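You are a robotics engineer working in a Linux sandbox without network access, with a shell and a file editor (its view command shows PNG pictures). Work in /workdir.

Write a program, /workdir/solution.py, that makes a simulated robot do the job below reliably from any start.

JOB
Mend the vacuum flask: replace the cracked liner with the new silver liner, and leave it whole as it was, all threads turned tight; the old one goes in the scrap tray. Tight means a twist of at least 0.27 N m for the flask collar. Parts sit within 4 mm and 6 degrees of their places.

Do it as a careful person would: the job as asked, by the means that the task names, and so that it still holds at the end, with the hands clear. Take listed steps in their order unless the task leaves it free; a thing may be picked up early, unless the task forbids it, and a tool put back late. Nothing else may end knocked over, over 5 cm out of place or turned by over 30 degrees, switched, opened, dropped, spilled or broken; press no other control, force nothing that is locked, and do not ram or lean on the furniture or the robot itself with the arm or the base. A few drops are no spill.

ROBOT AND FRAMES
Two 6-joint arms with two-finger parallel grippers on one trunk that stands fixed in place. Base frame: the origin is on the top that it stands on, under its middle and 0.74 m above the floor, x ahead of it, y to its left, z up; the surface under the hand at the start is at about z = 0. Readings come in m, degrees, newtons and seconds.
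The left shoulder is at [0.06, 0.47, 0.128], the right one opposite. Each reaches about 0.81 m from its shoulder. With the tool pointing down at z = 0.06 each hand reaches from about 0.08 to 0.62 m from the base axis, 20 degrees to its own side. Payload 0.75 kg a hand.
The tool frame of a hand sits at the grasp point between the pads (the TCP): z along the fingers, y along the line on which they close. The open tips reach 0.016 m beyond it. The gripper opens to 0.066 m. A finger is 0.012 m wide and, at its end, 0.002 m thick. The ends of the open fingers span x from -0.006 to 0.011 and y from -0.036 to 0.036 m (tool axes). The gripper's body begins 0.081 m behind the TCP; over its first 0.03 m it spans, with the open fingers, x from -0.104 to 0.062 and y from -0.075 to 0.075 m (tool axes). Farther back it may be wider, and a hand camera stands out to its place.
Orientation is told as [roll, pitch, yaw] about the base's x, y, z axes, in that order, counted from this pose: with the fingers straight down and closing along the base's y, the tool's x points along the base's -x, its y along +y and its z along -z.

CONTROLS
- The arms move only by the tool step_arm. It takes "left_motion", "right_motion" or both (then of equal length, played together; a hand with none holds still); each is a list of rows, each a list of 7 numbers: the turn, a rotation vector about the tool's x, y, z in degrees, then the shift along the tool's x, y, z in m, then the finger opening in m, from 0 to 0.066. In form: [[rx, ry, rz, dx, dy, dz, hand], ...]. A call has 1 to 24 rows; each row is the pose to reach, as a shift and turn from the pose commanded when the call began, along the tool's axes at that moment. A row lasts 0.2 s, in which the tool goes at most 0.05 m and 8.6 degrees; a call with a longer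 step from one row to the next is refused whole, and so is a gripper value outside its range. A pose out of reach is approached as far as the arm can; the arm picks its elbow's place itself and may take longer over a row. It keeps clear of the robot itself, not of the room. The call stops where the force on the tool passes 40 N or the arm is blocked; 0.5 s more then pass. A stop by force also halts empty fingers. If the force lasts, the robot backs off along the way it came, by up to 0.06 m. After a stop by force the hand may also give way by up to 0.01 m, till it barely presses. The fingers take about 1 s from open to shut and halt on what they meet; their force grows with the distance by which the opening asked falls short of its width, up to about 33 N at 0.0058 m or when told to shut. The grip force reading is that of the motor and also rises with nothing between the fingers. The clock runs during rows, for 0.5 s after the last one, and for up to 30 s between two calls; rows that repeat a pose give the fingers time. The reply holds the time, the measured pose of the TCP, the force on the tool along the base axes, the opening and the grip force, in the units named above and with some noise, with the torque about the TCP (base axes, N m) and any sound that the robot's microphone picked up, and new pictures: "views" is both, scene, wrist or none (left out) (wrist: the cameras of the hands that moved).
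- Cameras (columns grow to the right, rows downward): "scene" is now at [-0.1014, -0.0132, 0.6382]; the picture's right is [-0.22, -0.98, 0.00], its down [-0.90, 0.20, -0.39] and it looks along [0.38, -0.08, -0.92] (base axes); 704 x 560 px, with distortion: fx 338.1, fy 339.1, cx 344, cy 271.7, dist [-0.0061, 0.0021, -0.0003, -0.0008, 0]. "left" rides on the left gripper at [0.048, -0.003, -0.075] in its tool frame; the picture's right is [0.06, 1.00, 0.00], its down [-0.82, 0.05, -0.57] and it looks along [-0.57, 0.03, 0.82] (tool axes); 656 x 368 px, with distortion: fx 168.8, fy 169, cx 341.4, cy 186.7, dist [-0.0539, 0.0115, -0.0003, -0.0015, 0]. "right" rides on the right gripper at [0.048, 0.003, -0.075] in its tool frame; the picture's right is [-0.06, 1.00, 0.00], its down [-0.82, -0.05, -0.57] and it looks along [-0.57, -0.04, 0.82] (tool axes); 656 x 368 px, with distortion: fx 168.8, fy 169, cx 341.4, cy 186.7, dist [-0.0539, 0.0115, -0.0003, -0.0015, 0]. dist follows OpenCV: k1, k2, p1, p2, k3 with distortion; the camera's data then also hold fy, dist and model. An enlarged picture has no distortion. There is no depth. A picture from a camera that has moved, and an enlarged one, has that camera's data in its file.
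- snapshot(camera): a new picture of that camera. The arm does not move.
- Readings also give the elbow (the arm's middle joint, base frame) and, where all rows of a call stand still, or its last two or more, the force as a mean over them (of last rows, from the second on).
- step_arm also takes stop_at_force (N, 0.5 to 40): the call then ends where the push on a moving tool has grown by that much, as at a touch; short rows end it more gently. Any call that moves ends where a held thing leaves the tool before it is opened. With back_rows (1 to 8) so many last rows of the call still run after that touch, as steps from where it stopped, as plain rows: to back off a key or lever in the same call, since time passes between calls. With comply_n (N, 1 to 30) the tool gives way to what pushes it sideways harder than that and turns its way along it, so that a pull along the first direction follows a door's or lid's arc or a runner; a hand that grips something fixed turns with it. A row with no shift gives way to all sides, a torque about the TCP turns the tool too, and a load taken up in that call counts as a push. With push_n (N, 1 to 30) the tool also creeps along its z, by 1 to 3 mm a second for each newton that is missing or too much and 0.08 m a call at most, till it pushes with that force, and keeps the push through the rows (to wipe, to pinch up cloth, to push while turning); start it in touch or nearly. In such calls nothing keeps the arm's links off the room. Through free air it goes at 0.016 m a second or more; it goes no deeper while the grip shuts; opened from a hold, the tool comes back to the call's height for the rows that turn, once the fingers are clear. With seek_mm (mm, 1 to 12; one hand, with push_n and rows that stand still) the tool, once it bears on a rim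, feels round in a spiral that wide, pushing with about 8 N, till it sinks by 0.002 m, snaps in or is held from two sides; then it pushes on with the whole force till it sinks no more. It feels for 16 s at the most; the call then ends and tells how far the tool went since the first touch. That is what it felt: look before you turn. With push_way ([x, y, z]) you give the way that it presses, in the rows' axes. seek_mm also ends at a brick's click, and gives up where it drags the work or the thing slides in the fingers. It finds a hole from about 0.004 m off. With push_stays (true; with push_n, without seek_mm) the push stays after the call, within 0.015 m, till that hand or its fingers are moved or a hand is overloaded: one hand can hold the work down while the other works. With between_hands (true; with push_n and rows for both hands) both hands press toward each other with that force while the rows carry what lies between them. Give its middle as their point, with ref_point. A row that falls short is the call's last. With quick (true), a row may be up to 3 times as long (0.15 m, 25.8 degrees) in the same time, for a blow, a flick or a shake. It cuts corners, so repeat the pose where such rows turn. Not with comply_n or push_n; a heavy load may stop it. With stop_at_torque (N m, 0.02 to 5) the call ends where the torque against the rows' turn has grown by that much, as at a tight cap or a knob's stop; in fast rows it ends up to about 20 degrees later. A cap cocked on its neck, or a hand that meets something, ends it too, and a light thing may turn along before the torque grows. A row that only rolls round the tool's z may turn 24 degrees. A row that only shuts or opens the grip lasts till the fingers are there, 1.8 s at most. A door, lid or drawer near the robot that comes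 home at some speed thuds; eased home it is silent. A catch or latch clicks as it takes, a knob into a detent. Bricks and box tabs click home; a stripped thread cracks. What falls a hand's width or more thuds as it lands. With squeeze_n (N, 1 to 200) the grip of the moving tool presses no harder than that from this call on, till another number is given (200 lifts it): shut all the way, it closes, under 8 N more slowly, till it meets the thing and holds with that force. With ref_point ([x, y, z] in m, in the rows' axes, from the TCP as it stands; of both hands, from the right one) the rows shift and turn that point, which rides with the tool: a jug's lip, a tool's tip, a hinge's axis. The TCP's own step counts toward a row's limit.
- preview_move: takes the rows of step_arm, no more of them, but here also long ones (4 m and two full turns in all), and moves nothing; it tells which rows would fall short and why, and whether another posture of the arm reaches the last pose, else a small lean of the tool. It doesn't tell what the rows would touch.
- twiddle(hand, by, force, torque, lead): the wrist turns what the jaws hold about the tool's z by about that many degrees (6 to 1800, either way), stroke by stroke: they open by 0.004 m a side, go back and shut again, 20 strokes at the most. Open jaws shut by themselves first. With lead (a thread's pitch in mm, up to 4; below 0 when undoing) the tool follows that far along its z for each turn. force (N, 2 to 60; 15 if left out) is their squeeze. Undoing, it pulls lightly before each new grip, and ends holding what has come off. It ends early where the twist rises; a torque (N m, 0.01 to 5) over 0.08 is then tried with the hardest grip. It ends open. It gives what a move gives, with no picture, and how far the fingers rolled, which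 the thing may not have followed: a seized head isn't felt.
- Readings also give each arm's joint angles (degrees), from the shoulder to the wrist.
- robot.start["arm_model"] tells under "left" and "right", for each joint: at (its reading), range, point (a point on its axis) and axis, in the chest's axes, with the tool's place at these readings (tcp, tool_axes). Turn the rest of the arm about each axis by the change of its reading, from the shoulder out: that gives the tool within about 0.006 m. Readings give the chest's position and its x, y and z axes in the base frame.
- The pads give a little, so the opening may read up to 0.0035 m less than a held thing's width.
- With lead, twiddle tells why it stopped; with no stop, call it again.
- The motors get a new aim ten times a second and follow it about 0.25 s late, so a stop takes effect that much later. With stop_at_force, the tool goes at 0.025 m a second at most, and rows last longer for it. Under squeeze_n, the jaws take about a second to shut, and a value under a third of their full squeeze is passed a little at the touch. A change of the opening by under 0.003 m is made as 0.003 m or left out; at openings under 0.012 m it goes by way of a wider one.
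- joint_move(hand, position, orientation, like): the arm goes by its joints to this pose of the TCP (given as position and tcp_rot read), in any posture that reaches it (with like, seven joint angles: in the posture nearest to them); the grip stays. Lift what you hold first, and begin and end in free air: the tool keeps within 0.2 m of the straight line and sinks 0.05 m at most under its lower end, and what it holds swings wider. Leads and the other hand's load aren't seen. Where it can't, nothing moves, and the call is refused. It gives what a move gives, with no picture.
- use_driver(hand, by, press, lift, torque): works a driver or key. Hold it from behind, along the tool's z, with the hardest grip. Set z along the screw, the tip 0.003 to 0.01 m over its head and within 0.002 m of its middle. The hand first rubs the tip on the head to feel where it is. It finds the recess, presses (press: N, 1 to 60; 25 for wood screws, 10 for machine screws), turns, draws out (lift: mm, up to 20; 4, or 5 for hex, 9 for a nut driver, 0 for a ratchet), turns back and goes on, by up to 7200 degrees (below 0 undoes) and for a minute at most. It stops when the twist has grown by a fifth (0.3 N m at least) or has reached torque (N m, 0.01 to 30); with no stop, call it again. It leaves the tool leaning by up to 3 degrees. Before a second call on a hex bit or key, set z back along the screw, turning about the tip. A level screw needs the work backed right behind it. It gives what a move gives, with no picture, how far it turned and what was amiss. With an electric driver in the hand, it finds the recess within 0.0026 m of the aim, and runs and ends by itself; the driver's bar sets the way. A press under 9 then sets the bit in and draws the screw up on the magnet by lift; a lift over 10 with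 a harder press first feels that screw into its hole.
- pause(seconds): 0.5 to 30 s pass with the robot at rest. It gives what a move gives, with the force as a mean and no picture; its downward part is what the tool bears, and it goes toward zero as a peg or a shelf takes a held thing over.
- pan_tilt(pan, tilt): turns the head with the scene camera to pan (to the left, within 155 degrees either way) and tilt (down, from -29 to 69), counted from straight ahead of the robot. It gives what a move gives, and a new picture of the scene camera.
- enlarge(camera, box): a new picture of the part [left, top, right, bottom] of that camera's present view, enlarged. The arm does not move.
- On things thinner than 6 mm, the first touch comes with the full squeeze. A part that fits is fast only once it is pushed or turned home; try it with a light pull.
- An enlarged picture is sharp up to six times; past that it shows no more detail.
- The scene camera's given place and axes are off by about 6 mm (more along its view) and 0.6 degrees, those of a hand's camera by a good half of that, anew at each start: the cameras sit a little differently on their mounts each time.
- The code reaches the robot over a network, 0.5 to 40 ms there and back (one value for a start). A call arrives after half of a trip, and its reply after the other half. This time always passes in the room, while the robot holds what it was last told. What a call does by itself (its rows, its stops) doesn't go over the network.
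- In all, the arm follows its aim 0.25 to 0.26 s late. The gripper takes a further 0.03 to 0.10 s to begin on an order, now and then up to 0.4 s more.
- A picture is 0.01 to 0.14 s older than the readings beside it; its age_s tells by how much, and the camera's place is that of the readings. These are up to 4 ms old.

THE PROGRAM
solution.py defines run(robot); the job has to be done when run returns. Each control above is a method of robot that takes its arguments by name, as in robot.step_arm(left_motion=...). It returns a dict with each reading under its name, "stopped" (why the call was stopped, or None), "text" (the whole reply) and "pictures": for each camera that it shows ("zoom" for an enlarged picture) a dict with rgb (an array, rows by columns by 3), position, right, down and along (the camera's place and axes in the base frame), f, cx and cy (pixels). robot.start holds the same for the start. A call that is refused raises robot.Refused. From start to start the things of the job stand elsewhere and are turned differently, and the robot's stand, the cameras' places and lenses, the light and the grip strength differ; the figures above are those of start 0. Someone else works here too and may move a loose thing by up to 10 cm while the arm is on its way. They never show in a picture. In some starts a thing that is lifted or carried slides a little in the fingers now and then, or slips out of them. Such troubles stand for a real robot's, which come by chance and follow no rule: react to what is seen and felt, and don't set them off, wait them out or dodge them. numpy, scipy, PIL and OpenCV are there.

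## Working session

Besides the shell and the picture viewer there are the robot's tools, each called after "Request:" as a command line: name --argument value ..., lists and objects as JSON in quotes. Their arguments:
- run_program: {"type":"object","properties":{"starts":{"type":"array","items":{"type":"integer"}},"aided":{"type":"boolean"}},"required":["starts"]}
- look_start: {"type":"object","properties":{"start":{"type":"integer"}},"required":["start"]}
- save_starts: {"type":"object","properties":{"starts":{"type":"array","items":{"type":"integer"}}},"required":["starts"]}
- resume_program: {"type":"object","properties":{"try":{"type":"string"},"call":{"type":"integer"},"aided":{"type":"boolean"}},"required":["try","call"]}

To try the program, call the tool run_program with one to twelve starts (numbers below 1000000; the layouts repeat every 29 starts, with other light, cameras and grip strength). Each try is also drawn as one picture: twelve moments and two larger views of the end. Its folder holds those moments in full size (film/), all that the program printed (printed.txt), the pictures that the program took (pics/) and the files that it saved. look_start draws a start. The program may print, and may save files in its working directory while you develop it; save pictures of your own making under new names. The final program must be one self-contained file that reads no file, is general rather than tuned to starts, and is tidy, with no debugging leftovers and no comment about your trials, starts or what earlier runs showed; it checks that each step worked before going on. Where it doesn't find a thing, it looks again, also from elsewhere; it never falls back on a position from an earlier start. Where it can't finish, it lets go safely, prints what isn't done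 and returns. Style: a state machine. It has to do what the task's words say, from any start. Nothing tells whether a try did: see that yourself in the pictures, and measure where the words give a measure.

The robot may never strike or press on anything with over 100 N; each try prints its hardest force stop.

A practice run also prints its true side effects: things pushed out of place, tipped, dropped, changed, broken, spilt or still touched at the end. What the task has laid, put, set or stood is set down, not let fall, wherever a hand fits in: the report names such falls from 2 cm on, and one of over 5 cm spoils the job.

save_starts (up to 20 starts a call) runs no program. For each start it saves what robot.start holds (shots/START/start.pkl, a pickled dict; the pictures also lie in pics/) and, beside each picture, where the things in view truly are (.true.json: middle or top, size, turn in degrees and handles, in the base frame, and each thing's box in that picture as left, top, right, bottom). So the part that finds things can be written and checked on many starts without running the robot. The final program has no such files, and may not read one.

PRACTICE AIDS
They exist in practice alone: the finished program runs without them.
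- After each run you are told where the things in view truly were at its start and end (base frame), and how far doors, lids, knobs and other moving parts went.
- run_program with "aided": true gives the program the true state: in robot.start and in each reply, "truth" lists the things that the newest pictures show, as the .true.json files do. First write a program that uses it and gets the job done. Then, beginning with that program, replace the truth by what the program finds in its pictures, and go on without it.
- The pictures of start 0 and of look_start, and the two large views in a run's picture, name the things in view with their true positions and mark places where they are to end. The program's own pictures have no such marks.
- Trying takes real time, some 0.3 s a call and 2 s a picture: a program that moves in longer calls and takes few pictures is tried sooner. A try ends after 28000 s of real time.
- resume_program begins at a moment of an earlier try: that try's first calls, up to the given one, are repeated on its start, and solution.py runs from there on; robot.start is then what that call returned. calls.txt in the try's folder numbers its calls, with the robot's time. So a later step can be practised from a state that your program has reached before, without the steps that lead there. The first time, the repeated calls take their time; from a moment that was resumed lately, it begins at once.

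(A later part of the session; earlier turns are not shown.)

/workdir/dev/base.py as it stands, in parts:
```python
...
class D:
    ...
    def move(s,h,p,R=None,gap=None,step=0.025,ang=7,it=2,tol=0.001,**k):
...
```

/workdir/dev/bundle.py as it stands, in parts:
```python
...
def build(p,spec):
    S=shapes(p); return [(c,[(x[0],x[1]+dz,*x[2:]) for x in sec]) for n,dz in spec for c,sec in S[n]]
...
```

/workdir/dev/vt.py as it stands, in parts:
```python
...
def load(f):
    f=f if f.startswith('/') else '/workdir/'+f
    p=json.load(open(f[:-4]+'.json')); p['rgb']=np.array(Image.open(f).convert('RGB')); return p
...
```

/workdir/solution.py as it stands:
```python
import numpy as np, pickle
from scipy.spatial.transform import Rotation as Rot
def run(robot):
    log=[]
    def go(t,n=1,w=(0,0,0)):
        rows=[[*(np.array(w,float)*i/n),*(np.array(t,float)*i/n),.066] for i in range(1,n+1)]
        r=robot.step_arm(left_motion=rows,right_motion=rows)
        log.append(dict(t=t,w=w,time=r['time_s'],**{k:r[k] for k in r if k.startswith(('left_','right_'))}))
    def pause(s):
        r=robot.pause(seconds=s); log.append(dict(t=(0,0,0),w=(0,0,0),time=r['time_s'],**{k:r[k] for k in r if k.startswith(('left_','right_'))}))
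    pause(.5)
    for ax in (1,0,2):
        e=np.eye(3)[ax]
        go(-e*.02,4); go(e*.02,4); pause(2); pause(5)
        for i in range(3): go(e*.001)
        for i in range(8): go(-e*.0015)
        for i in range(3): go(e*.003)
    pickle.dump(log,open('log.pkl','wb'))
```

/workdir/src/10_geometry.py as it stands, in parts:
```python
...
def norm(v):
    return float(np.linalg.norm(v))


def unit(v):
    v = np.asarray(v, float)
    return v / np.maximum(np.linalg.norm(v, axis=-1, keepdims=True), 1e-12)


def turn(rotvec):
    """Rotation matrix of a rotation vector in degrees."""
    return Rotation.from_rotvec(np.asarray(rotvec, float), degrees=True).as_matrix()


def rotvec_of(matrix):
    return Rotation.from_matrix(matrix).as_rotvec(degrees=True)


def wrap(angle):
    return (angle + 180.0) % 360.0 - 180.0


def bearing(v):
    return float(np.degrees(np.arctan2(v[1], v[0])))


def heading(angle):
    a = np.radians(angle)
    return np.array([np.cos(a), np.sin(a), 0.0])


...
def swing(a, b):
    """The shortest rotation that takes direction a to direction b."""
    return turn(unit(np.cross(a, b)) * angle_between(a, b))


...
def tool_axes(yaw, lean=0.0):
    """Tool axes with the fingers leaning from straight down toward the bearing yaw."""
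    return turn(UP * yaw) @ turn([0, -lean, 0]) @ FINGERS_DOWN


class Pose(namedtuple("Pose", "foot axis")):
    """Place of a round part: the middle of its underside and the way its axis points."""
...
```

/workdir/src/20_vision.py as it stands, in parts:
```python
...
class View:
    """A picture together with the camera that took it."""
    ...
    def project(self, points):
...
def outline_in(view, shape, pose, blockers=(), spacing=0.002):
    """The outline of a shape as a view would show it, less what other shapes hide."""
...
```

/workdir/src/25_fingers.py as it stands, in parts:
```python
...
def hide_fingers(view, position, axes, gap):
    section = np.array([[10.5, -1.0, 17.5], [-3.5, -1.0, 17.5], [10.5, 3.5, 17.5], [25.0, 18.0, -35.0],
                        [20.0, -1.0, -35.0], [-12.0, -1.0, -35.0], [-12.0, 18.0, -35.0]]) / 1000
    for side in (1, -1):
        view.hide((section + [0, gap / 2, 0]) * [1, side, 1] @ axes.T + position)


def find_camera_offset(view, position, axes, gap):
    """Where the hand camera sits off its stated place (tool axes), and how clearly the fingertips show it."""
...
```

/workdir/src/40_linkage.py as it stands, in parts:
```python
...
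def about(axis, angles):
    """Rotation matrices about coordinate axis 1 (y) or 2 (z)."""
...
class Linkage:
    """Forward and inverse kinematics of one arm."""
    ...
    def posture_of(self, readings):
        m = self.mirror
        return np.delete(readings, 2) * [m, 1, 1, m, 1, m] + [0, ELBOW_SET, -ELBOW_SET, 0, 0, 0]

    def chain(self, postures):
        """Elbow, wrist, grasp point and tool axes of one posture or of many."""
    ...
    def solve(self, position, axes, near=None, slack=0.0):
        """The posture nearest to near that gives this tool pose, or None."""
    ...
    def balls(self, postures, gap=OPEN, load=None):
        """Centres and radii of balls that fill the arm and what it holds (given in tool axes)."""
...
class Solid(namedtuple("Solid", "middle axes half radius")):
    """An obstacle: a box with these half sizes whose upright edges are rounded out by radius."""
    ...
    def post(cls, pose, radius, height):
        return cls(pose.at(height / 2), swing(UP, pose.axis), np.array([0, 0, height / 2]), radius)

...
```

```bash
cd /workdir; cat > src/45_room.py <<'E'


# A rectangle on the bench: its middle and the bearing of its length.
Patch = namedtuple("Patch", "middle yaw")

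BENCH_SIZE = np.array([1.2, 0.7])
TRAY_SIZE, TRAY_FLOOR, TRAY_RIM = np.array([0.230, 0.140]), 0.004, 0.040
HOLDER_RADIUS, HOLDER_HEIGHT = 0.045, 0.040
LEAFLET_WIDTH, LEAFLET_DEPTH, LEAFLET_HEIGHT, LEAFLET_SLANT = 0.42, 0.193, 0.265, 0.125
HANDLE_REACH, HANDLE_RADIUS = 0.084, 0.007
FLOOR = Solid.box(-UP, 0, 9, 9, 1)
ROBOT_BODY = [Solid.post(Pose(np.zeros(3), unit([-0.2, 0, 0.56])), 0.028, 0.6), Solid.post(Pose(np.zeros(3), UP), 0.05, 0.02),
              *[solid for side in (1, -1) for solid in (
                  Solid.post(Pose(SHOULDER * [1, side, 0], UP), 0.105, 0.02),
                  Solid.post(Pose(SHOULDER * [1, side, 0], UP), 0.06, 0.15),
                  Solid.box(SHOULDER * [1, side, 0] - [0.13, 0, 0], 0, 0.14, 0.11, 0.07))]]


def flask_solids(pose, handle, top):
    return [Solid.post(pose, 0.042, 0.15), Solid.post(pose, 0.030, top),
            Solid.box(pose.at(0.028) + heading(handle) * 0.065, handle, 0.054, 0.016, 0.09)]


def balls_of(shape, pose):
    """Balls that roughly fill a round part."""
    radius = min(shape.radius, shape.top / 2)
    heights = np.linspace(0.8 * radius, shape.top - 0.8 * radius, int(np.ceil(shape.top / radius)))
    return np.array([[*pose.at(height), shape.radius] for height in heights])


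class Room:
    """What is known to be where."""

    def __init__(self):
        self.bench = self.tray = self.holder = self.leaflet = self.flask = self.handle = None
        self.walls = []
        self.inside = [OLD_LINER, SEAL, COLLAR, CORK, CUP]
        self.loose = {}

    def flask_top(self):
        return max([CASING.top] + [part.seat + part.shape.top for part in self.inside])

    def solids(self, without=()):
        """Every obstacle but the floor and the arms; without names loose parts, "flask" or "tray"."""
        found = ROBOT_BODY + self.walls
        found += [Solid.post(pose, part.shape.radius, part.shape.top)
                  for part, pose in self.loose.items() if part not in without]
        if self.flask and "flask" not in without:
            found += flask_solids(self.flask, self.handle, self.flask_top())
        if self.tray and "tray" not in without:
            found.append(Solid.box(*self.tray, *TRAY_SIZE, TRAY_RIM))
        if self.holder:
            found += [Solid.post(Pose(self.holder.middle, UP), HOLDER_RADIUS, HOLDER_HEIGHT),
                      Solid.box(*self.holder, 0.1, 0.1, 0.004)]
        if self.leaflet:
            foot, yaw = self.leaflet
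            back = heading(yaw + 90)
            slope = np.array([LEAFLET_SLANT, LEAFLET_HEIGHT])
            axes = turn(UP * yaw) @ turn([bearing(slope) - 90, 0, 0])
            found += [Solid(foot + axes[:, 2] * norm(slope) / 2 + axes[:, 1] * 0.01, axes,
                            np.array([LEAFLET_WIDTH, 0.02, norm(slope)]) / 2, 0.0),
                      Solid.box(foot + back * (LEAFLET_SLANT + 0.02), yaw, LEAFLET_WIDTH, 0.1, 0.15)]
        return found

    def distance(self, points, without=()):
        return np.min([solid.distance(points) for solid in self.solids(without)], 0)

    def from_bench_edge(self, points):
        inward = BENCH_SIZE / 2 - np.abs((points - self.bench.middle) @ turn(UP * self.bench.yaw))[..., :2]
        return inward.min(-1)
E
cat > src/60_arm.py <<'E'


# --------------------------------------------------------------------------------------
# Driving the robot
# --------------------------------------------------------------------------------------

class Trouble(Exception):
    """A step did not go as it should."""


class Rig:
    """The robot with its newest readings, and the scene camera."""

    def __init__(self, robot):
        self.robot = robot
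        self.readings = robot.start
        self.scene = None

    def call(self, control, **arguments):
        try:
            reply = getattr(self.robot, control)(**arguments)
        except self.robot.Refused as refusal:
            raise Trouble(f"{control} was refused: {refusal}") from refusal
        if "left_position" in reply:
            self.readings = reply
        return reply

    def look(self, pan=0.0, tilt=69.0):
        self.scene = View(self.call("pan_tilt", pan=float(pan), tilt=float(tilt))["pictures"]["scene"])
        return self.scene

    def zoom(self, camera, view, points):
        """An enlarged picture of the part of a camera's view that holds these points."""
        pixels = view.project(points)
        size = np.array([view.width, view.height], float)
        low, high = np.clip(pixels.min(0), 0, size), np.clip(pixels.max(0), 0, size)
        half = size / 2 * np.clip(np.max((high - low) / size), 0.17, 1.0)
        middle = np.clip((low + high) / 2, half, size - half)
        box = [int(round(v)) for v in (*(middle - half), *(middle + half))]
        return self.call("enlarge", camera=camera, box=box)["pictures"]["zoom"]


def envelope(shape, pose, margin):
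    """Points round a shape, margin away from it."""
    ring = np.array([heading(a) for a in range(0, 360, 45)]) @ swing(UP, pose.axis).T * (shape.radius + margin)
    return np.concatenate([ring + pose.at(shape.bottom - margin / 2), ring + pose.at(shape.top + margin / 2)])


class Arm:
    """One arm: planned and straight moves, its grip and its camera.

    Positions are those that the arm reads.  Tool axes are the true ones: skew, which is learnt
    from upright things in the camera, turns the read ones into them.  Each joint sticks until
    its aim is some way ahead; play holds that way for both directions and is learnt on the move.
    """
    PLAY = np.array([0.18, 0.45, 0.48, 0.1, 0.1, 0.1])
    ROW_SHIFT, ROW_TURN, MOST_ROWS = 0.040, 8.0, 24
    ROOMY = 0.035

    def __init__(self, rig, side, room):
        self.rig, self.side, self.room, self.other = rig, side, room, None
        self.link = Linkage(side)
        self.aim = self.posture
        self.play = np.array([-self.PLAY, self.PLAY])
        self.opening = OPEN
        self.skew = np.eye(3)
        self.load = None
        self.camera = rig.robot.start["pictures"][side]
        self.camera_mount = (self.position, self.read_axes)
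        self.camera_offset = np.zeros(3)

    # ---- readings

    def reading(self, name):
        return np.array(self.rig.readings[f"{self.side}_{name}"], float)

    @property
    def position(self):
        return self.reading("position")

    @property
    def read_axes(self):
        return Rotation.from_euler("xyz", self.reading("tcp_rot"), degrees=True).as_matrix() @ FINGERS_DOWN

    @property
    def axes(self):
        return self.correction(self.posture[0]) @ self.read_axes

    @property
    def gap(self):
        return float(self.reading("finger_gap"))

    @property
    def posture(self):
        coarse = self.link.posture_of(self.reading("joint angles"))
        fine = self.link.solve(self.position, self.read_axes, coarse, slack=20)
        return fine if fine is not None and np.abs(fine - coarse).max() < 2 else coarse

    def correction(self, waist):
        return about(2, waist) @ self.skew @ about(2, -waist)

    def correct_skew(self, rotation):
        waist = about(2, self.posture[0])
        self.skew = waist.T @ rotation @ waist @ self.skew

    def posture_for(self, position, axes, near=None, slack=0.0):
        waist = bearing(position - HAND * axes[:, 2] - self.link.shoulder)
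        return self.link.solve(position, self.correction(waist).T @ axes, near, slack)

    # ---- planning

    def clearance(self, postures, without=(), working=False, load=None):
        """For each posture, how far the arm stays from everything; a working hand may near the bench."""
        centres, radii = self.link.balls(postures, OPEN, self.load if load is None else load)
        hand = len(LINK_RADII) + len(GRIPPER)
        floor = FLOOR.distance(centres) + 0.05 * working * (np.arange(len(radii)) >= hand)
        gaps = np.minimum(floor, self.room.distance(centres, without)) - radii
        body = slice(len(LINK_RADII) + 2, None)
        own = ball_gaps(centres[:, body], radii[body], centres[:, :9], radii[:9]) + 0.02
        if "other arm" not in without:
            own = np.minimum(own, ball_gaps(centres, radii, *self.other.link.balls(
                self.other.posture, self.other.gap, self.other.load)))
        return np.minimum(gaps.min(-1), own)

    def route(self, goal):
        """The corners of a short and roomy way to a posture."""
        start = self.posture

        def tucked(posture, radius, height):
            _, wrist, position, axes = self.link.chain(posture)
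            inward = max(norm((wrist - self.link.shoulder)[:2]) - radius, 0) * heading(posture[0])
            return self.link.solve(position - inward + UP * max(height - position[2], 0), axes, posture, slack=3)

        ways = [[start, goal]]
        for height in (0.0, 0.14, 0.2, 0.26, 0.3, 0.34, 0.38, 0.42, 0.46):
            first, last = ([p for p in [tucked(end, 1.0, height)] if p is not None] for end in (start, goal))
            for radius in (1.0, 0.38, 0.3, 0.22):
                middle = [tucked(end, radius, height) for end in (start, goal)]
                if all(posture is not None for posture in middle):
                    ways += [[start, *first, *middle, *last, goal], [start, *middle, goal]]
                    ways += [[start, *first, middle[0], *last, goal], [start, *first, middle[1], *last, goal]]
        best, least = None, np.inf
        for way in sorted(ways, key=way_length):
            if way_length(way) >= least:
                break
            gaps = self.clearance(densely(way, 3.0))
            cost = way_length(way) + 150 * np.sum((np.maximum(self.ROOMY - gaps, 0) / self.ROOMY) ** 2)
            if cost < least and gaps.min() > min(0.008, gaps[0] - 0.003, gaps[-1] - 0.003):
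                best, least = way, cost
        if best is None:
            raise Trouble(f"the {self.side} arm finds no free way")
        return best

    # ---- moving

    def send(self, aims, **options):
        """Play postures as rows, and keep track of what the arm was last told."""
        _, _, origin, frame = self.link.chain(self.aim)
        _, _, positions, axes = self.link.chain(aims)
        rows = [[*rotvec_of(frame.T @ a), *(p - origin) @ frame, self.opening] for p, a in zip(positions, axes)]
        reply = self.rig.call("step_arm", **{f"{self.side}_motion": np.round(rows, 6).tolist()}, **options)
        self.aim = self.posture if reply["stopped"] else aims[-1]
        return reply

    def follow(self, corners, pace=1.0, free=True):
        """Go along postures, taking up each joint's play; free tells that nothing should be touched."""
        anchor, aim = self.posture, self.aim.copy()
        aim[3:] = anchor[3:] + np.clip(aim[3:] - anchor[3:], -1, 1)
        aims, ways = [self.aim], np.zeros(6)
        for posture in densely(corners, 1.0):
            way = np.sign(posture - anchor) * (np.abs(posture - anchor) > 0.02)
            aim = np.where(way == 0, aim, posture + np.where(way > 0, self.play[1], self.play[0]))
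            anchor, ways = np.where(way == 0, anchor, posture), np.where(way == 0, ways, way)
            aims.append(aim)
        _, _, positions, axes = self.link.chain(np.array(aims))
        turns = np.degrees(Rotation.from_matrix(axes[1:] @ axes[:-1].transpose(0, 2, 1)).magnitude())
        effort = np.maximum(np.linalg.norm(np.diff(positions, axis=0), axis=1) / self.ROW_SHIFT / pace,
                            turns / self.ROW_TURN)
        effort = np.concatenate([[0], np.cumsum(effort + 1e-6)])
        count = int(np.ceil(effort[-1] + 0.5))
        marks = np.append((np.arange(1, count) - 0.5) / max(count - 1, 1) * (effort[-1] - 0.25), effort[-1])
        marks = marks if count > 1 and np.diff(marks, prepend=0).max() <= 1.05 else np.linspace(0, effort[-1], count + 1)[1:]
        rows = np.stack([np.interp(marks, effort, joint) for joint in np.transpose(aims)], -1)
        for part in np.array_split(rows, int(np.ceil(len(rows) / self.MOST_ROWS))):
            reply = self.send(part)
            if reply["stopped"]:
                raise Trouble(f"the {self.side} arm was stopped: {reply['stopped']}")
        if free:
            self.learn_play(ways)
        return reply

    def learn_play(self, ways):
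        limit = np.array([1.5, 3.0, 3.0, 1.0, 1.0, 1.0])
        lag = np.clip(self.aim - self.posture, -limit, limit)
        width = np.clip(np.where(ways > 0, lag - self.play[0], self.play[1] - lag), 1.2 * self.PLAY, 2.6 * self.PLAY)
        low = np.where(ways > 0, lag - width, lag)
        self.play = np.where(ways == 0, self.play, [low, low + width])

    def line(self, position, axes):
        """Postures along the straight line to a pose."""
        start, frame = self.position, self.axes
        rotation = rotvec_of(axes @ frame.T)
        postures = [self.posture]
        for share in np.linspace(0, 1, 2 + int(max(norm(position - start) / 0.006, norm(rotation) / 2)))[1:]:
            postures.append(self.posture_for(start + (position - start) * share, turn(rotation * share) @ frame,
                                             postures[-1], slack=4))
            if postures[-1] is None or np.abs(postures[-1] - postures[-2]).max() > 45:
                raise Trouble(f"the {self.side} arm cannot reach there")
        return postures

    def slide(self, position, axes=None, within=0.002, pace=0.5):
        """Move straight through free air, and correct till the pose is reached."""
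        axes = self.axes if axes is None else axes
        for _ in range(5):
            if norm(position - self.position) <= within and norm(rotvec_of(axes @ self.axes.T)) <= 0.2 + 200 * within:
                return
            self.follow(self.line(position, axes), pace)
        if norm(position - self.position) > within + 0.003:
            raise Trouble(f"the {self.side} arm is held up")

    def travel(self, position, axes, within=0.003):
        """Go to a pose by a planned way."""
        goal = self.posture_for(position, axes, self.posture, slack=2)
        if goal is None:
            raise Trouble(f"the {self.side} arm cannot reach there")
        self.follow(self.route(goal), 1.0 if self.load is None else 0.7)
        self.slide(position, axes, within)

    def feel(self, position, axes=None, step=0.004, give=0.0025):
        """Move straight in short steps; ends once the tool stays give behind, and tells whether it did."""
        axes, start = self.axes if axes is None else axes, self.position
        way = unit(position - start)
        for share in np.linspace(0, 1, 1 + int(np.ceil(norm(position - start) / step)))[1:]:
            target = start + (position - start) * share
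            self.follow(self.line(target, axes), 0.25, free=False)
            if np.dot(target - self.position, way) > give:
                return True
        return False

    def relax(self):
        """Take the aim back to where the arm is, so that it presses on nothing."""
        self.send(np.linspace(self.aim, self.posture + self.play.mean(0), 4)[1:])

    def take_over(self):
        """Give the arm an aim that is known exactly."""
        self.rig.call("joint_move", hand=self.side, position=self.position.tolist(),
                      orientation=self.reading("tcp_rot").tolist(), like=self.reading("joint angles").tolist())

    def grip(self, opening):
        self.opening = float(opening)
        self.send(self.aim[None])
        return self.gap

    # ---- seeing

    def plain_view(self):
        """The hand camera's whole view, for choosing what to enlarge."""
        view, (position, axes) = View(self.camera), self.camera_mount
        view.origin = self.position + self.axes @ axes.T @ (view.origin - position)
        view.axes = view.axes @ axes @ self.axes.T
        return view

    def look(self, points):
        """An enlarged view of these points, corrected for the arm's known errors."""
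        view = View(self.rig.zoom(self.side, self.plain_view(), points), self.read_axes @ self.camera_offset)
        correction = self.correction(self.posture[0])
        view.origin = self.position + correction @ (view.origin - self.position)
        view.axes = view.axes @ correction.T
        hide_fingers(view, self.position, self.axes, self.gap)
        return view

    def find_own_camera(self):
        """Learn from the fingertips where the camera really sits; tells whether they showed clearly."""
        tips = np.array([[x, y, TIP] for x in (-0.02, 0.02) for y in (-0.045, 0.045)]) @ self.axes.T + self.position
        view = View(self.rig.zoom(self.side, self.plain_view(), tips))
        self.camera_offset, clearness = find_camera_offset(view, self.position, self.read_axes, self.gap)
        return clearness > 0.1


def ball_gaps(centres, radii, other_centres, other_radii):
    """The least gap between two sets of balls, for each of a row of such sets."""
    squares = (np.sum(centres ** 2, -1)[..., None] + np.sum(other_centres ** 2, -1)[:, None]
               - 2 * centres @ other_centres.transpose(0, 2, 1))
    return np.min(np.sqrt(np.maximum(squares, 0)) - radii[:, None] - other_radii, axis=(1, 2))


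TRAVEL_WEIGHTS = np.array([1.0, 1.0, 1.0, 0.5, 0.5, 0.3])


def way_length(corners):
    return float(np.sum(np.linalg.norm(np.diff(corners, axis=0) * TRAVEL_WEIGHTS, axis=1)))


def densely(corners, step):
    """Postures along a way, about step degrees apart."""
    legs = [np.linspace(a, b, 2 + int(way_length([a, b]) / step))[1:] for a, b in zip(corners, corners[1:])]
    return np.concatenate([[corners[0]], *legs])
E
cat > dev/wrap.py <<'E'


# ======================= development wrapper (never in the final file) =======================
import pickle, time, traceback
np.set_printoptions(precision=1, suppress=True, linewidth=200)
_LOG = open("log.txt", "w")
_S = {"n": 0, "pic": 0, "t": 0.0, "truth": None, "reply": None}
def log(*a):
    print(f"[{_S['n']} t={_S['t']:.0f}]", *a, file=_LOG, flush=True)
def mm(v): return np.array(v) * 1000
_call = Rig.call
def _logged(self, control, **k):
    try:
        r = _call(self, control, **k)
    except Trouble as e:
        log("REFUSED", control, e); raise
    _S["n"] += 1; _S["t"] = r.get("time_s", _S["t"]); _S["reply"] = r
    if r.get("truth"): _S["truth"] = r["truth"]
    h = k.get("hand") or next((s for s in ("left", "right") if s + "_motion" in k), None)
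    if h:
        rows = k.get(h + "_motion") or [[0] * 7]
        extra = " | ".join(x for x in r["text"].split("\n") if not x.startswith(("left_", "right_", "chest", "head", "time_s")) and "joints allow" not in x)
        log(f"  {h[0].upper()} {len(rows)}r p={mm(r[h+'_position'])} q={np.delete(r[h+'_joint angles'],2)} F={r[h+'_ft_force']} Mz={r[h+'_moment'][2]} gap={r[h+'_finger_gap']*1000:.1f}/{r[h+'_gripper_force']:.0f}",
            {a: b for a, b in k.items() if not a.endswith("_motion")} or "", r["stopped"] or "", extra[:160])
    return r
Rig.call = _logged
_fit = fit_shape
def fit_shape(view, shape, guess, *a, **k):
    f = _fit(view, shape, guess, *a, **k)
    _S["pic"] += 1
    hgt = shape.top
    log(f"  fit#{_S['pic']} {'+'.join(str(c) for c, _ in shape.pieces)} top={mm(f.pose.at(hgt))} d={mm(f.pose.at(hgt)-guess.at(hgt))} ax={np.degrees(f.pose.axis[:2])} sup={f.support:.2f} sc={f.score:.2f}")
    im = np.clip(view.rgb * 1.3, 0, 255).astype(np.uint8)
    line = outline_in(view, shape, f.pose, k.get("blockers", ()))
    for p in line.pixels: cv2.circle(im, tuple(np.round(p * 16).astype(int)), 14, (0, 255, 255), -1, cv2.LINE_AA, 4)
    cv2.putText(im, f"#{_S['pic']} {f.support:.2f}", (5, 25), 0, 0.8, (255, 255, 0), 2)
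    cv2.imwrite(f"fit{_S['pic']:03d}.jpg", im[..., ::-1])
    state = {a: b for a, b in view.__dict__.items() if a not in ("_made", "rgb", "hidden")}
    state["jpg"] = cv2.imencode(".jpg", view.rgb.astype(np.uint8), [cv2.IMWRITE_JPEG_QUALITY, 97])[1]
    state["mask"] = cv2.imencode(".png", view.hidden.astype(np.uint8))[1]
    pickle.dump(dict(view=state, pieces=shape.pieces, guess=tuple(guess), a=a, k={x: y for x, y in k.items() if x != "blockers"},
                     blockers=[(s.pieces, tuple(p)) for s, p in k.get("blockers", ())], fit=(tuple(f.pose), f.support)), open(f"fit{_S['pic']:03d}.pkl", "wb"))
    return f
E
cat > dev/build.sh <<'E'
#!/bin/bash
# build.sh final | build.sh dev [extra files...]
cd /workdir
if [ "$1" = final ]; then cat src/*.py > solution.py; else shift; cat src/*.py dev/wrap.py "$@" > solution.py; fi
python3 -m py_compile solution.py && (python3 -m pyflakes solution.py 2>/dev/null | head -20); wc -l solution.py
E
chmod +x dev/build.sh
cat > /tmp/p.py <<'E'

def run(robot):
    rig=Rig(robot); room=Room(); arms=[Arm(rig,s,room) for s in('left','right')]
    arms[0].other,arms[1].other=arms[1],arms[0]
    for a in arms:
        q=a.posture; a.take_over(); a.aim=q
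        a.slide(np.array([0.28,-0.42*a.link.mirror,0.34]),tool_axes(0),0.001,pace=1)
        log('play',a.play*10, 'lag',(a.aim-a.posture)*10)
    v=rig.look(); r=_S['reply']
    out=dict(scene=r['pictures']['scene'],truth=r.get('truth'),post=[a.posture for a in arms])
    for a in arms:
        ok=a.find_own_camera(); log('cam',ok,mm(a.camera_offset)); out[a.side]=_S['reply']['pictures']['zoom']
    pickle.dump(out,open('survey.pkl','wb'))
    a=arms[1]; p=a.position; R=a.axes
    for d in ([0,0,-0.004],[0,0,-0.004],[0.003,0,0],[0,0.003,0],[0,0,0.03],[-0.002,-0.002,0],[0,0,-0.05],[0,0.04,0],[0,0,0.05]):
        p=p+d; a.follow(a.line(p,R),0.5); log('step',mm(d),'err',mm(a.position-p),np.round(rotvec_of(a.axes@R.T),1),'play',a.play[:,:3].T.ravel()*10)
E
dev/build.sh dev /tmp/p.py
```

```text
1053 solution.py
```

Request:
run_program --starts '[1,13]' --aided true

```text
start 1: the program ran to its end; ended at 19 s after 23 calls; force stops 0; side effects: none; picture: runs/029_start1/film.png
truly, at the start (base frame, m): flask casing middle [0.212, -0.095, 0.068], turned -6.0 degrees; new silver liner middle [0.192, -0.197, 0.088], turned 172.0 degrees; flask collar middle [0.187, -0.092, 0.157], turned -6.0 degrees; flask cup middle [0.187, -0.092, 0.194], turned -6.0 degrees; scrap top [0.098, 0.218, 0.004], turned -84.0 degrees; leaflet middle [0.463, -0.01, 0.133], turned -76.0 degrees; liner holder middle [0.202, -0.3, 0.02], turned -90.0 degrees
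truly, at the end (base frame, m): flask casing middle [0.212, -0.095, 0.068], turned -6.0 degrees; new silver liner middle [0.192, -0.197, 0.088], turned 172.0 degrees; flask collar middle [0.187, -0.092, 0.157], turned -6.0 degrees; flask cup middle [0.187, -0.092, 0.194], turned -6.0 degrees; scrap top [0.098, 0.218, 0.004], turned -84.0 degrees; liner holder middle [0.202, -0.3, 0.02], turned -90.0 degrees; scrap tray middle [0.098, 0.218, 0.02], turned -84.0 degrees

start 13: the program ran to its end; ended at 18 s after 20 calls; force stops 0; side effects: none; picture: runs/029_start13/film.png
truly, at the start (base frame, m): flask casing middle [0.138, -0.005, 0.068], turned -174.0 degrees; new silver liner middle [-0.152, 0.185, 0.088], turned 24.0 degrees; flask collar middle [0.163, -0.003, 0.157], turned -174.0 degrees; flask cup middle [0.163, -0.003, 0.194], turned -174.0 degrees; scrap top [0.041, -0.195, 0.004], turned 94.0 degrees; scrap tray middle [0.041, -0.195, 0.02], turned 94.0 degrees; liner holder middle [0.048, 0.2, 0.02], turned 90.0 degrees
truly, at the end (base frame, m): flask casing middle [0.138, -0.005, 0.068], turned -174.0 degrees; new silver liner middle [-0.152, 0.185, 0.088], turned 24.0 degrees; flask collar middle [0.163, -0.003, 0.157], turned -174.0 degrees; flask cup middle [0.163, -0.003, 0.194], turned -174.0 degrees; scrap top [0.041, -0.195, 0.004], turned 94.0 degrees
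```

```bash
cd /workdir; cut -c1-190 runs/029_start1/log.txt; grep -E "step|cam|play" runs/029_start13/log.txt | cut -c1-150; wc -l src/*
```

```text
[1 t=1]   L 1r p=[300.4 470.  328.4] q=[  0.  -19.2  90.3   0.  109.2   0.1] F=[-0.6, 0.9, 2.5] Mz=0.04 gap=66.0/0 {'hand': 'left', 'position': [0.3005, 0.47, 0.3285], 'orientation': [0.0, 0
[2 t=2]   L 2r p=[282.4 419.8 335.2] q=[ 12.8 -20.5  90.   -0.1 111.6  12.9] F=[1.0, -0.1, -3.9] Mz=0.02 gap=66.0/0   
[3 t=2]   L 1r p=[278.9 419.1 339.9] q=[ 13.1 -21.4  89.7   0.  111.7  13. ] F=[1.4, 0.0, -3.2] Mz=0.01 gap=66.0/0   
[4 t=3]   L 1r p=[279.8 421.2 341.2] q=[ 12.4 -21.5  89.5   0.2 111.7  12.4] F=[-4.1, 0.3, -5.8] Mz=0.01 gap=66.0/0   
[5 t=4]   L 1r p=[279.7 419.4 339.7] q=[ 13.1 -21.3  89.7  -0.2 111.7  13. ] F=[1.4, 0.1, 2.7] Mz=-0.02 gap=66.0/0   
[5 t=4] play [[ 1.9 -9.8 -9.2 -2.3 -0.9  1.9]
 [ 4.   1.9  1.6 -1.1  1.7  3.1]] lag [ 1.9  1.9  1.6 -1.1  1.7  1.9]
[6 t=5]   R 1r p=[ 296.8 -193.8  329.8] q=[ 49.4   5.3  63.5   0.  112.   49.3] F=[0.2, -0.5, 2.0] Mz=-0.04 gap=66.0/0 {'hand': 'right', 'position': [0.2967, -0.1941, 0.3306], 'orientation':
[7 t=7]   R 7r p=[ 284.2 -415.7  334.7] q=[ 13.5 -20.1  89.8   0.1 111.3  13.4] F=[5.2, 2.3, 4.8] Mz=-0.05 gap=66.0/0   
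[8 t=8]   R 1r p=[ 279.3 -421.1  339.4] q=[ 12.7 -21.3  89.8  -0.2 111.8  12.6] F=[-0.3, -0.1, -5.2] Mz=-0.01 gap=66.0/0   
[9 t=8]   R 1r p=[ 279.4 -421.4  340.7] q=[ 12.5 -21.3  89.5   0.  111.9  12.8] F=[-2.9, -1.7, -5.1] Mz=0.04 gap=66.0/0   
[10 t=9]   R 1r p=[ 279.2 -421.2  340.2] q=[ 12.6 -21.3  89.6   0.  111.9  12.8] F=[1.1, 0.1, 4.3] Mz=-0.01 gap=66.0/0   
[11 t=10]   R 1r p=[ 279.8 -420.5  340.2] q=[ 12.6 -21.3  89.6   0.2 111.7  12.6] F=[-2.7, -0.8, -2.5] Mz=-0.02 gap=66.0/0   
[11 t=10] play [[ -5.1 -13.5  -5.4   0.6  -2.4  -6.4]
 [ -0.4  -1.8   2.6   1.8   0.2  -4.5]] lag [-0.4 -1.8 -5.4  1.8 -2.4 -3.1]
[13 t=11] cam True [ 4.2 -2.1 -2. ]
[14 t=11] cam True [0.4 0.8 2.3]
[15 t=12]   R 1r p=[ 279.3 -420.1  336.6] q=[ 12.6 -21.6  90.6   0.3 111.   12.3] F=[4.8, 1.6, 6.2] Mz=-0.04 gap=66.0/0   
[15 t=12] step [ 0.  0. -4.] err [-0.6  0.3  0.2] [0.1 0.2 0.3] play [ -5.1  -0.4 -13.8  -2.1  -5.4   3.2]
[16 t=12]   R 1r p=[ 278.2 -420.2  332.6] q=[ 12.5 -22.3  92.    0.3 110.   12.3] F=[5.7, 1.7, 5.8] Mz=-0.03 gap=66.0/0   
[16 t=12] step [ 0.  0. -4.] err [-1.7  0.2  0.2] [ 0.2 -0.2  0.3] play [-5.1 -0.4 -9.6 -2.1 -5.5  0.2]
[17 t=13]   R 1r p=[ 280.7 -422.2  331.9] q=[ 12.  -21.9  91.8   0.2 109.8  12.2] F=[-4.4, -0.6, -5.6] Mz=0.0 gap=66.0/0   
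[17 t=13] step [3. 0. 0.] err [-2.2 -1.8 -0.5] [ 0.1 -0.2 -0.2] play [ -1.3   0.8  -7.6   4.1 -11.5   0.2]
[18 t=14]   R 1r p=[ 283.8 -418.2  332.3] q=[ 12.9 -21.2  91.2   0.2 109.8  13.1] F=[-4.9, -2.1, -5.4] Mz=0.04 gap=66.0/0   
[18 t=14] step [0. 3. 0.] err [ 0.9 -0.8 -0.1] [-0.  -0.2 -0.2] play [ -1.3   2.9  -7.6   4.1 -11.8   0.2]
[19 t=15]   R 3r p=[ 284.4 -415.8  362.7] q=[ 13.4 -18.7  82.8   0.2 115.7  13.1] F=[-4.0, -2.3, -6.8] Mz=0.04 gap=66.0/0   
[19 t=15] step [ 0.  0. 30.] err [1.5 1.6 0.3] [ 0.  -0.1  0.4] play [-2.5 -0.3 -7.6  1.2 -8.7  0.2]
[20 t=16]   R 1r p=[ 282.7 -418.7  361. ] q=[ 12.9 -19.   83.4   0.2 115.7  12.6] F=[4.8, 1.9, 4.9] Mz=-0.01 gap=66.0/0   
[20 t=16] step [-2. -2.  0.] err [ 1.8  0.7 -1.4] [-0.   0.2  0.3] play [ -2.8  -0.3 -11.    0.7  -8.7   0.1]
[21 t=17]   R 3r p=[ 281.5 -420.7  314.7] q=[ 12.5 -22.5  95.8   0.  106.9  12.8] F=[5.5, 0.6, 5.7] Mz=0.03 gap=66.0/0   
[21 t=17] step [  0.   0. -50.] err [ 0.6 -1.3  2.3] [-0.2  0.2 -0.4] play [ -0.5   1.7 -14.2  -2.5  -5.2   7.3]
[22 t=18]   R 3r p=[ 282.  -379.8  313.3] q=[ 22.1 -20.7  94.6   0.  105.6  22.1] F=[-3.5, -2.6, -4.3] Mz=0.02 gap=66.0/0   
[22 t=18] step [ 0. 40.  0.] err [ 1.1 -0.4  0.9] [-0.  -0.5  0. ] play [ -0.5   2.  -13.3  -1.6  -4.2   7.3]
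[23 t=19]   R 3r p=[ 281.8 -377.2  361.5] q=[ 22.4 -17.3  81.8   0.4 115.   22.3] F=[-4.4, -2.0, -6.7] Mz=-0.02 gap=66.0/0   
[23 t=19] step [ 0.  0. 50.] err [ 0.9  2.2 -0.9] [ 0.3 -0.3  0.3] play [ -2.9  -0.8 -13.1  -1.4  -6.3   6.2]
[4 t=5] play [[ -1.8 -14.2  -5.3   0.1  -2.9   1.1]
[8 t=9] play [[ -3.1 -12.7  -8.6  -1.   -2.7  -1.6]
[10 t=10] cam True [ 0.9 -3.3 -3.3]
[11 t=10] cam True [-4.9  1.   4. ]
[12 t=11] step [ 0.  0. -4.] err [-0.6  0.1 -0.7] [-0.   0.1 -0. ] play [ -3.1   0.7 -11.9  -1.5  -8.6   1.7]
[13 t=12] step [ 0.  0. -4.] err [ 0.3 -1.3 -0.4] [ 0.   0.  -0.1] play [  0.3   2.5 -11.6  -1.5  -8.6   0.7]
[14 t=12] step [3. 0. 0.] err [-1.5 -0.5  1. ] [ 0.  -0.4 -0. ] play [ -0.    2.1  -8.6   3.1 -10.3   0.7]
[15 t=13] step [0. 3. 0.] err [0.1 0.1 0.1] [ 0.1 -0.2  0. ] play [ -0.    2.4  -7.5   4.2 -10.9   0.7]
[16 t=14] step [ 0.  0. 30.] err [ 0.7  0.9 -0.5] [-0.1  0.2  0. ] play [-2.   0.1 -7.5  1.7 -9.9  0.7]
[17 t=15] step [-2. -2.  0.] err [ 1.4  0.7 -1.3] [-0.2  0.7  0. ] play [ -3.3   0.1 -13.6  -1.9  -9.5   3. ]
[18 t=16] step [  0.   0. -50.] err [-1.  -0.9  0.5] [ 0.   0.5 -0.4] play [ -0.6   1.5 -14.8  -3.1  -7.5   5. ]
[19 t=17] step [ 0. 40.  0.] err [-0.7 -0.3  1.8] [ 0.3 -0.4 -0.1] play [ -0.6   2.6 -11.3   0.4  -6.8   5. ]
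[20 t=18] step [ 0.  0. 50.] err [ 0.9  1.2 -1.3] [ 0.2 -0.5  0.2] play [ -1.5   0.6  -9.1   2.6 -11.5   0.9]
   14 src/00_head.py
   76 src/10_geometry.py
  358 src/20_vision.py
   41 src/25_fingers.py
   33 src/30_parts.py
  105 src/40_linkage.py
   70 src/45_room.py
  297 src/60_arm.py
  994 total
```

```bash
cd /workdir; cat > /tmp/p.py <<'E'

def run(robot):
    rig=Rig(robot); room=Room(); a=Arm(rig,'right',room)
    q=a.posture; a.take_over(); a.aim=q
    a.follow(a.line(np.array([0.36,-0.35,0.3]),tool_axes(0)),1,free=False)
    q=a.posture; a.take_over(); a.aim=q
    rng=np.random.default_rng(1); D=[]
    def rec(kind,n): D.append((kind,n,_S['t'],a.aim.copy(),a.posture.copy(),a.reading('ft_force')))
    rec('s',0)
    for size,n,wait in ([(0.25,1,0)]*10+[(-0.25,1,0)]*14+[(0.8,1,3)]*3+[(-0.8,1,3)]*4+[(3,1,3),(-3,1,3),(3,6,3),(-3,6,3),(8,4,3),(-8,4,3)]):
        d=np.array([1,1,-1,1,1,1])*size
        a.send(np.linspace(a.aim,a.aim+d*[1,0.6,0.6,0.3,0.3,0.3] if abs(size)>1 else a.aim+d,n+1)[1:]); rec('m',n)
        for w in (0.5,0.5,2)[:wait]: rig.call('pause',seconds=w); rec('p',0)
    pickle.dump(D,open('id.pkl','wb'))
E
dev/build.sh dev /tmp/p.py
```

```text
1051 solution.py
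```

Request:
run_program --starts '[1]' --aided true

```text
start 1: the program ran to its end; ended at 92 s after 79 calls; force stops 0; side effects: none; picture: runs/030_start1/film.png
truly, at the start (base frame, m): flask casing middle [0.212, -0.095, 0.068], turned -6.0 degrees; new silver liner middle [0.192, -0.197, 0.088], turned 172.0 degrees; flask collar middle [0.187, -0.092, 0.157], turned -6.0 degrees; flask cup middle [0.187, -0.092, 0.194], turned -6.0 degrees; scrap top [0.098, 0.218, 0.004], turned -84.0 degrees; leaflet middle [0.463, -0.01, 0.133], turned -76.0 degrees; liner holder middle [0.202, -0.3, 0.02], turned -90.0 degrees
truly, at the end (base frame, m): flask casing middle [0.212, -0.095, 0.068], turned -6.0 degrees; new silver liner middle [0.192, -0.197, 0.088], turned 172.0 degrees; flask collar middle [0.187, -0.092, 0.157], turned -6.0 degrees; flask cup middle [0.187, -0.092, 0.194], turned -6.0 degrees; scrap top [0.098, 0.218, 0.004], turned -84.0 degrees; liner holder middle [0.202, -0.3, 0.02], turned -90.0 degrees; leaflet middle [0.463, -0.01, 0.133], turned -76.0 degrees
```

```bash
cd /workdir; python3 - <<'E'
import pickle,numpy as np
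np.set_printoptions(precision=2,suppress=True,floatmode='fixed',sign=' ')
D=pickle.load(open('runs/030_start1/id.pkl','rb'))
for i,(k,n,t,aim,q,F) in enumerate(D):
    print(k,n,f'{t:5.1f}','aim',round(aim[0]-D[0][3][0],2),'lag',aim-q)
E
```

```text
s 0   3.0 aim 0.0 lag [ 0.16 -0.16  0.01  0.02 -0.06  0.16]
m 1   3.8 aim 0.25 lag [ 0.07  0.09 -0.31  0.26  0.25  0.08]
m 1   4.5 aim 0.5 lag [ 0.23  0.02 -0.59 -0.08  0.22  0.21]
m 1   5.2 aim 0.75 lag [ 0.20  0.10 -0.81  0.13  0.30  0.07]
m 1   5.9 aim 1.0 lag [ 0.24 -0.05 -0.76  0.03  0.14  0.04]
m 1   6.6 aim 1.25 lag [ 0.17 -0.05 -0.82  0.09  0.30  0.03]
m 1   7.3 aim 1.5 lag [ 0.18 -0.25 -0.46 -0.01 -0.12  0.05]
m 1   8.0 aim 1.75 lag [ 0.03  0.02 -0.75  0.21  0.17 -0.21]
m 1   8.8 aim 2.0 lag [ 0.17 -0.29 -0.50  0.12 -0.03  0.04]
m 1   9.5 aim 2.25 lag [ 0.15  0.01 -0.77  0.27  0.23  0.21]
m 1  10.2 aim 2.5 lag [ 0.27  0.10 -0.95  0.06  0.11  0.20]
m 1  10.9 aim 2.25 lag [ 0.04 -0.12 -0.72 -0.05 -0.09 -0.09]
m 1  11.6 aim 2.0 lag [-0.22 -0.42 -0.43 -0.31 -0.33 -0.35]
m 1  12.3 aim 1.75 lag [-0.16 -0.69 -0.19 -0.03 -0.23 -0.16]
m 1  13.0 aim 1.5 lag [-0.08 -0.96  0.10 -0.26 -0.51 -0.07]
m 1  13.8 aim 1.25 lag [-0.23 -1.21  0.10 -0.08 -0.36 -0.01]
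m 1  14.5 aim 1.0 lag [-0.08 -1.48  0.26 -0.35 -0.38  0.14]
m 1  15.2 aim 0.75 lag [-0.18 -1.65  0.35 -0.07 -0.34 -0.03]
m 1  15.9 aim 0.5 lag [-0.07 -1.92  0.53 -0.22 -0.53 -0.29]
m 1  16.6 aim 0.25 lag [-0.08 -1.85  0.38 -0.43 -0.39 -0.30]
m 1  17.3 aim 0.0 lag [-0.24 -1.88  0.37 -0.18 -0.47 -0.35]
m 1  18.0 aim -0.25 lag [-0.12 -1.81  0.34 -0.25 -0.40 -0.19]
m 1  18.9 aim -0.5 lag [-0.22 -1.90  0.55 -0.10 -0.60 -0.31]
m 1  19.6 aim -0.75 lag [-0.29 -1.78  0.55 -0.28 -0.55 -0.27]
m 1  20.3 aim -1.0 lag [-0.21 -1.74  0.33 -0.06 -0.58 -0.10]
m 1  21.0 aim -0.2 lag [ 0.05 -0.91 -0.53  0.30  0.30  0.07]
p 0  22.0 aim -0.2 lag [ 0.05 -0.90 -0.51  0.20  0.30  0.05]
p 0  23.0 aim -0.2 lag [ 0.03 -0.89 -0.50  0.21  0.28  0.12]
p 0  25.5 aim -0.2 lag [ 0.00 -0.89 -0.47  0.21  0.24  0.10]
m 1  26.2 aim 0.6 lag [ 0.23 -0.05 -1.27  0.16  0.37  0.15]
p 0  27.2 aim 0.6 lag [ 0.21 -0.04 -1.21  0.06  0.33  0.11]
p 0  28.2 aim 0.6 lag [ 0.15 -0.09 -1.09  0.06  0.26  0.05]
p 0  30.7 aim 0.6 lag [ 0.08 -0.09 -0.99  0.09  0.26 -0.01]
m 1  31.4 aim 1.4 lag [-0.07  0.04 -1.25  0.33  0.54 -0.19]
p 0  32.5 aim 1.4 lag [-0.10 -0.14 -1.06  0.24  0.34 -0.23]
p 0  33.5 aim 1.4 lag [-0.04 -0.14 -0.97  0.15  0.30 -0.19]
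p 0  36.0 aim 1.4 lag [-0.10 -0.16 -0.87  0.20  0.31 -0.15]
m 1  36.7 aim 0.6 lag [-0.32 -0.97 -0.06 -0.21 -0.21 -0.28]
p 0  37.7 aim 0.6 lag [-0.14 -0.97 -0.16 -0.20 -0.12 -0.09]
p 0  38.7 aim 0.6 lag [-0.12 -0.96 -0.19 -0.20 -0.10 -0.07]
p 0  41.2 aim 0.6 lag [-0.08 -0.93 -0.26 -0.21 -0.05 -0.14]
m 1  41.9 aim -0.2 lag [-0.20 -1.79  0.07 -0.37 -0.24 -0.11]
p 0  42.9 aim -0.2 lag [-0.14 -1.81  0.05 -0.40 -0.30 -0.05]
p 0  43.9 aim -0.2 lag [-0.13 -1.78 -0.01 -0.40 -0.27 -0.05]
p 0  46.4 aim -0.2 lag [-0.14 -1.69 -0.14 -0.29  0.05 -0.04]
m 1  47.2 aim -1.0 lag [-0.24 -1.77  0.05 -0.37 -0.26  0.01]
p 0  48.2 aim -1.0 lag [-0.20 -1.54 -0.14 -0.40 -0.07 -0.06]
p 0  49.2 aim -1.0 lag [-0.19 -1.51 -0.20 -0.40 -0.05 -0.06]
p 0  51.7 aim -1.0 lag [-0.13 -1.46 -0.27 -0.39 -0.02  0.00]
m 1  52.5 aim -1.8 lag [-0.41 -1.58 -0.27 -0.12  0.08 -0.30]
p 0  53.6 aim -1.8 lag [-0.36 -1.57 -0.38 -0.06  0.06 -0.23]
p 0  54.6 aim -1.8 lag [-0.35 -1.54 -0.43 -0.06  0.08 -0.22]
p 0  57.1 aim -1.8 lag [-0.35 -1.48 -0.52 -0.06  0.11 -0.23]
m 1  57.8 aim 1.2 lag [-0.01  0.01 -1.17  0.16  0.39 -0.10]
p 0  58.8 aim 1.2 lag [-0.11 -0.20 -0.83  0.12  0.18 -0.10]
p 0  59.8 aim 1.2 lag [-0.15 -0.18 -0.81  0.16  0.23 -0.14]
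p 0  62.3 aim 1.2 lag [-0.16 -0.27 -0.62  0.16  0.12 -0.15]
m 1  63.0 aim -1.8 lag [-0.44 -1.40 -0.46 -0.21  0.14 -0.25]
p 0  64.0 aim -1.8 lag [-0.34 -1.37 -0.48 -0.21  0.12 -0.25]
p 0  65.0 aim -1.8 lag [-0.33 -1.34 -0.53 -0.21  0.14 -0.24]
p 0  67.5 aim -1.8 lag [-0.33 -1.23 -0.68 -0.18  0.27 -0.24]
m 6  69.2 aim 1.2 lag [-0.11 -0.03 -0.94  0.29  0.27 -0.07]
p 0  70.2 aim 1.2 lag [-0.12 -0.06 -0.76  0.11  0.20 -0.02]
p 0  71.2 aim 1.2 lag [-0.13 -0.10 -0.69  0.10  0.16 -0.03]
p 0  73.7 aim 1.2 lag [-0.15 -0.16 -0.54  0.10  0.07 -0.05]
m 6  75.7 aim -1.8 lag [-0.32 -1.82  0.47 -0.11 -0.41 -0.19]
p 0  76.7 aim -1.8 lag [-0.31 -1.63  0.33 -0.04 -0.28 -0.18]
p 0  77.7 aim -1.8 lag [-0.30 -1.60  0.28 -0.04 -0.26 -0.27]
p 0  80.2 aim -1.8 lag [-0.24 -1.52  0.19 -0.04 -0.25 -0.20]
m 4  81.5 aim 6.2 lag [ 0.29  0.32 -1.18  0.12  0.35  0.19]
p 0  82.5 aim 6.2 lag [ 0.14  0.29 -1.24  0.12  0.45  0.05]
p 0  83.5 aim 6.2 lag [ 0.12  0.27 -1.19  0.12  0.40  0.03]
p 0  86.0 aim 6.2 lag [ 0.09  0.20 -1.04  0.11  0.33  0.00]
m 4  87.3 aim -1.8 lag [-0.15 -1.25 -0.28 -0.07 -0.13 -0.02]
p 0  88.3 aim -1.8 lag [-0.04 -1.19 -0.38 -0.07 -0.10 -0.01]
p 0  89.3 aim -1.8 lag [-0.03 -1.16 -0.43 -0.07 -0.08 -0.00]
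p 0  91.8 aim -1.8 lag [-0.01 -1.11 -0.50 -0.07 -0.05  0.02]
```

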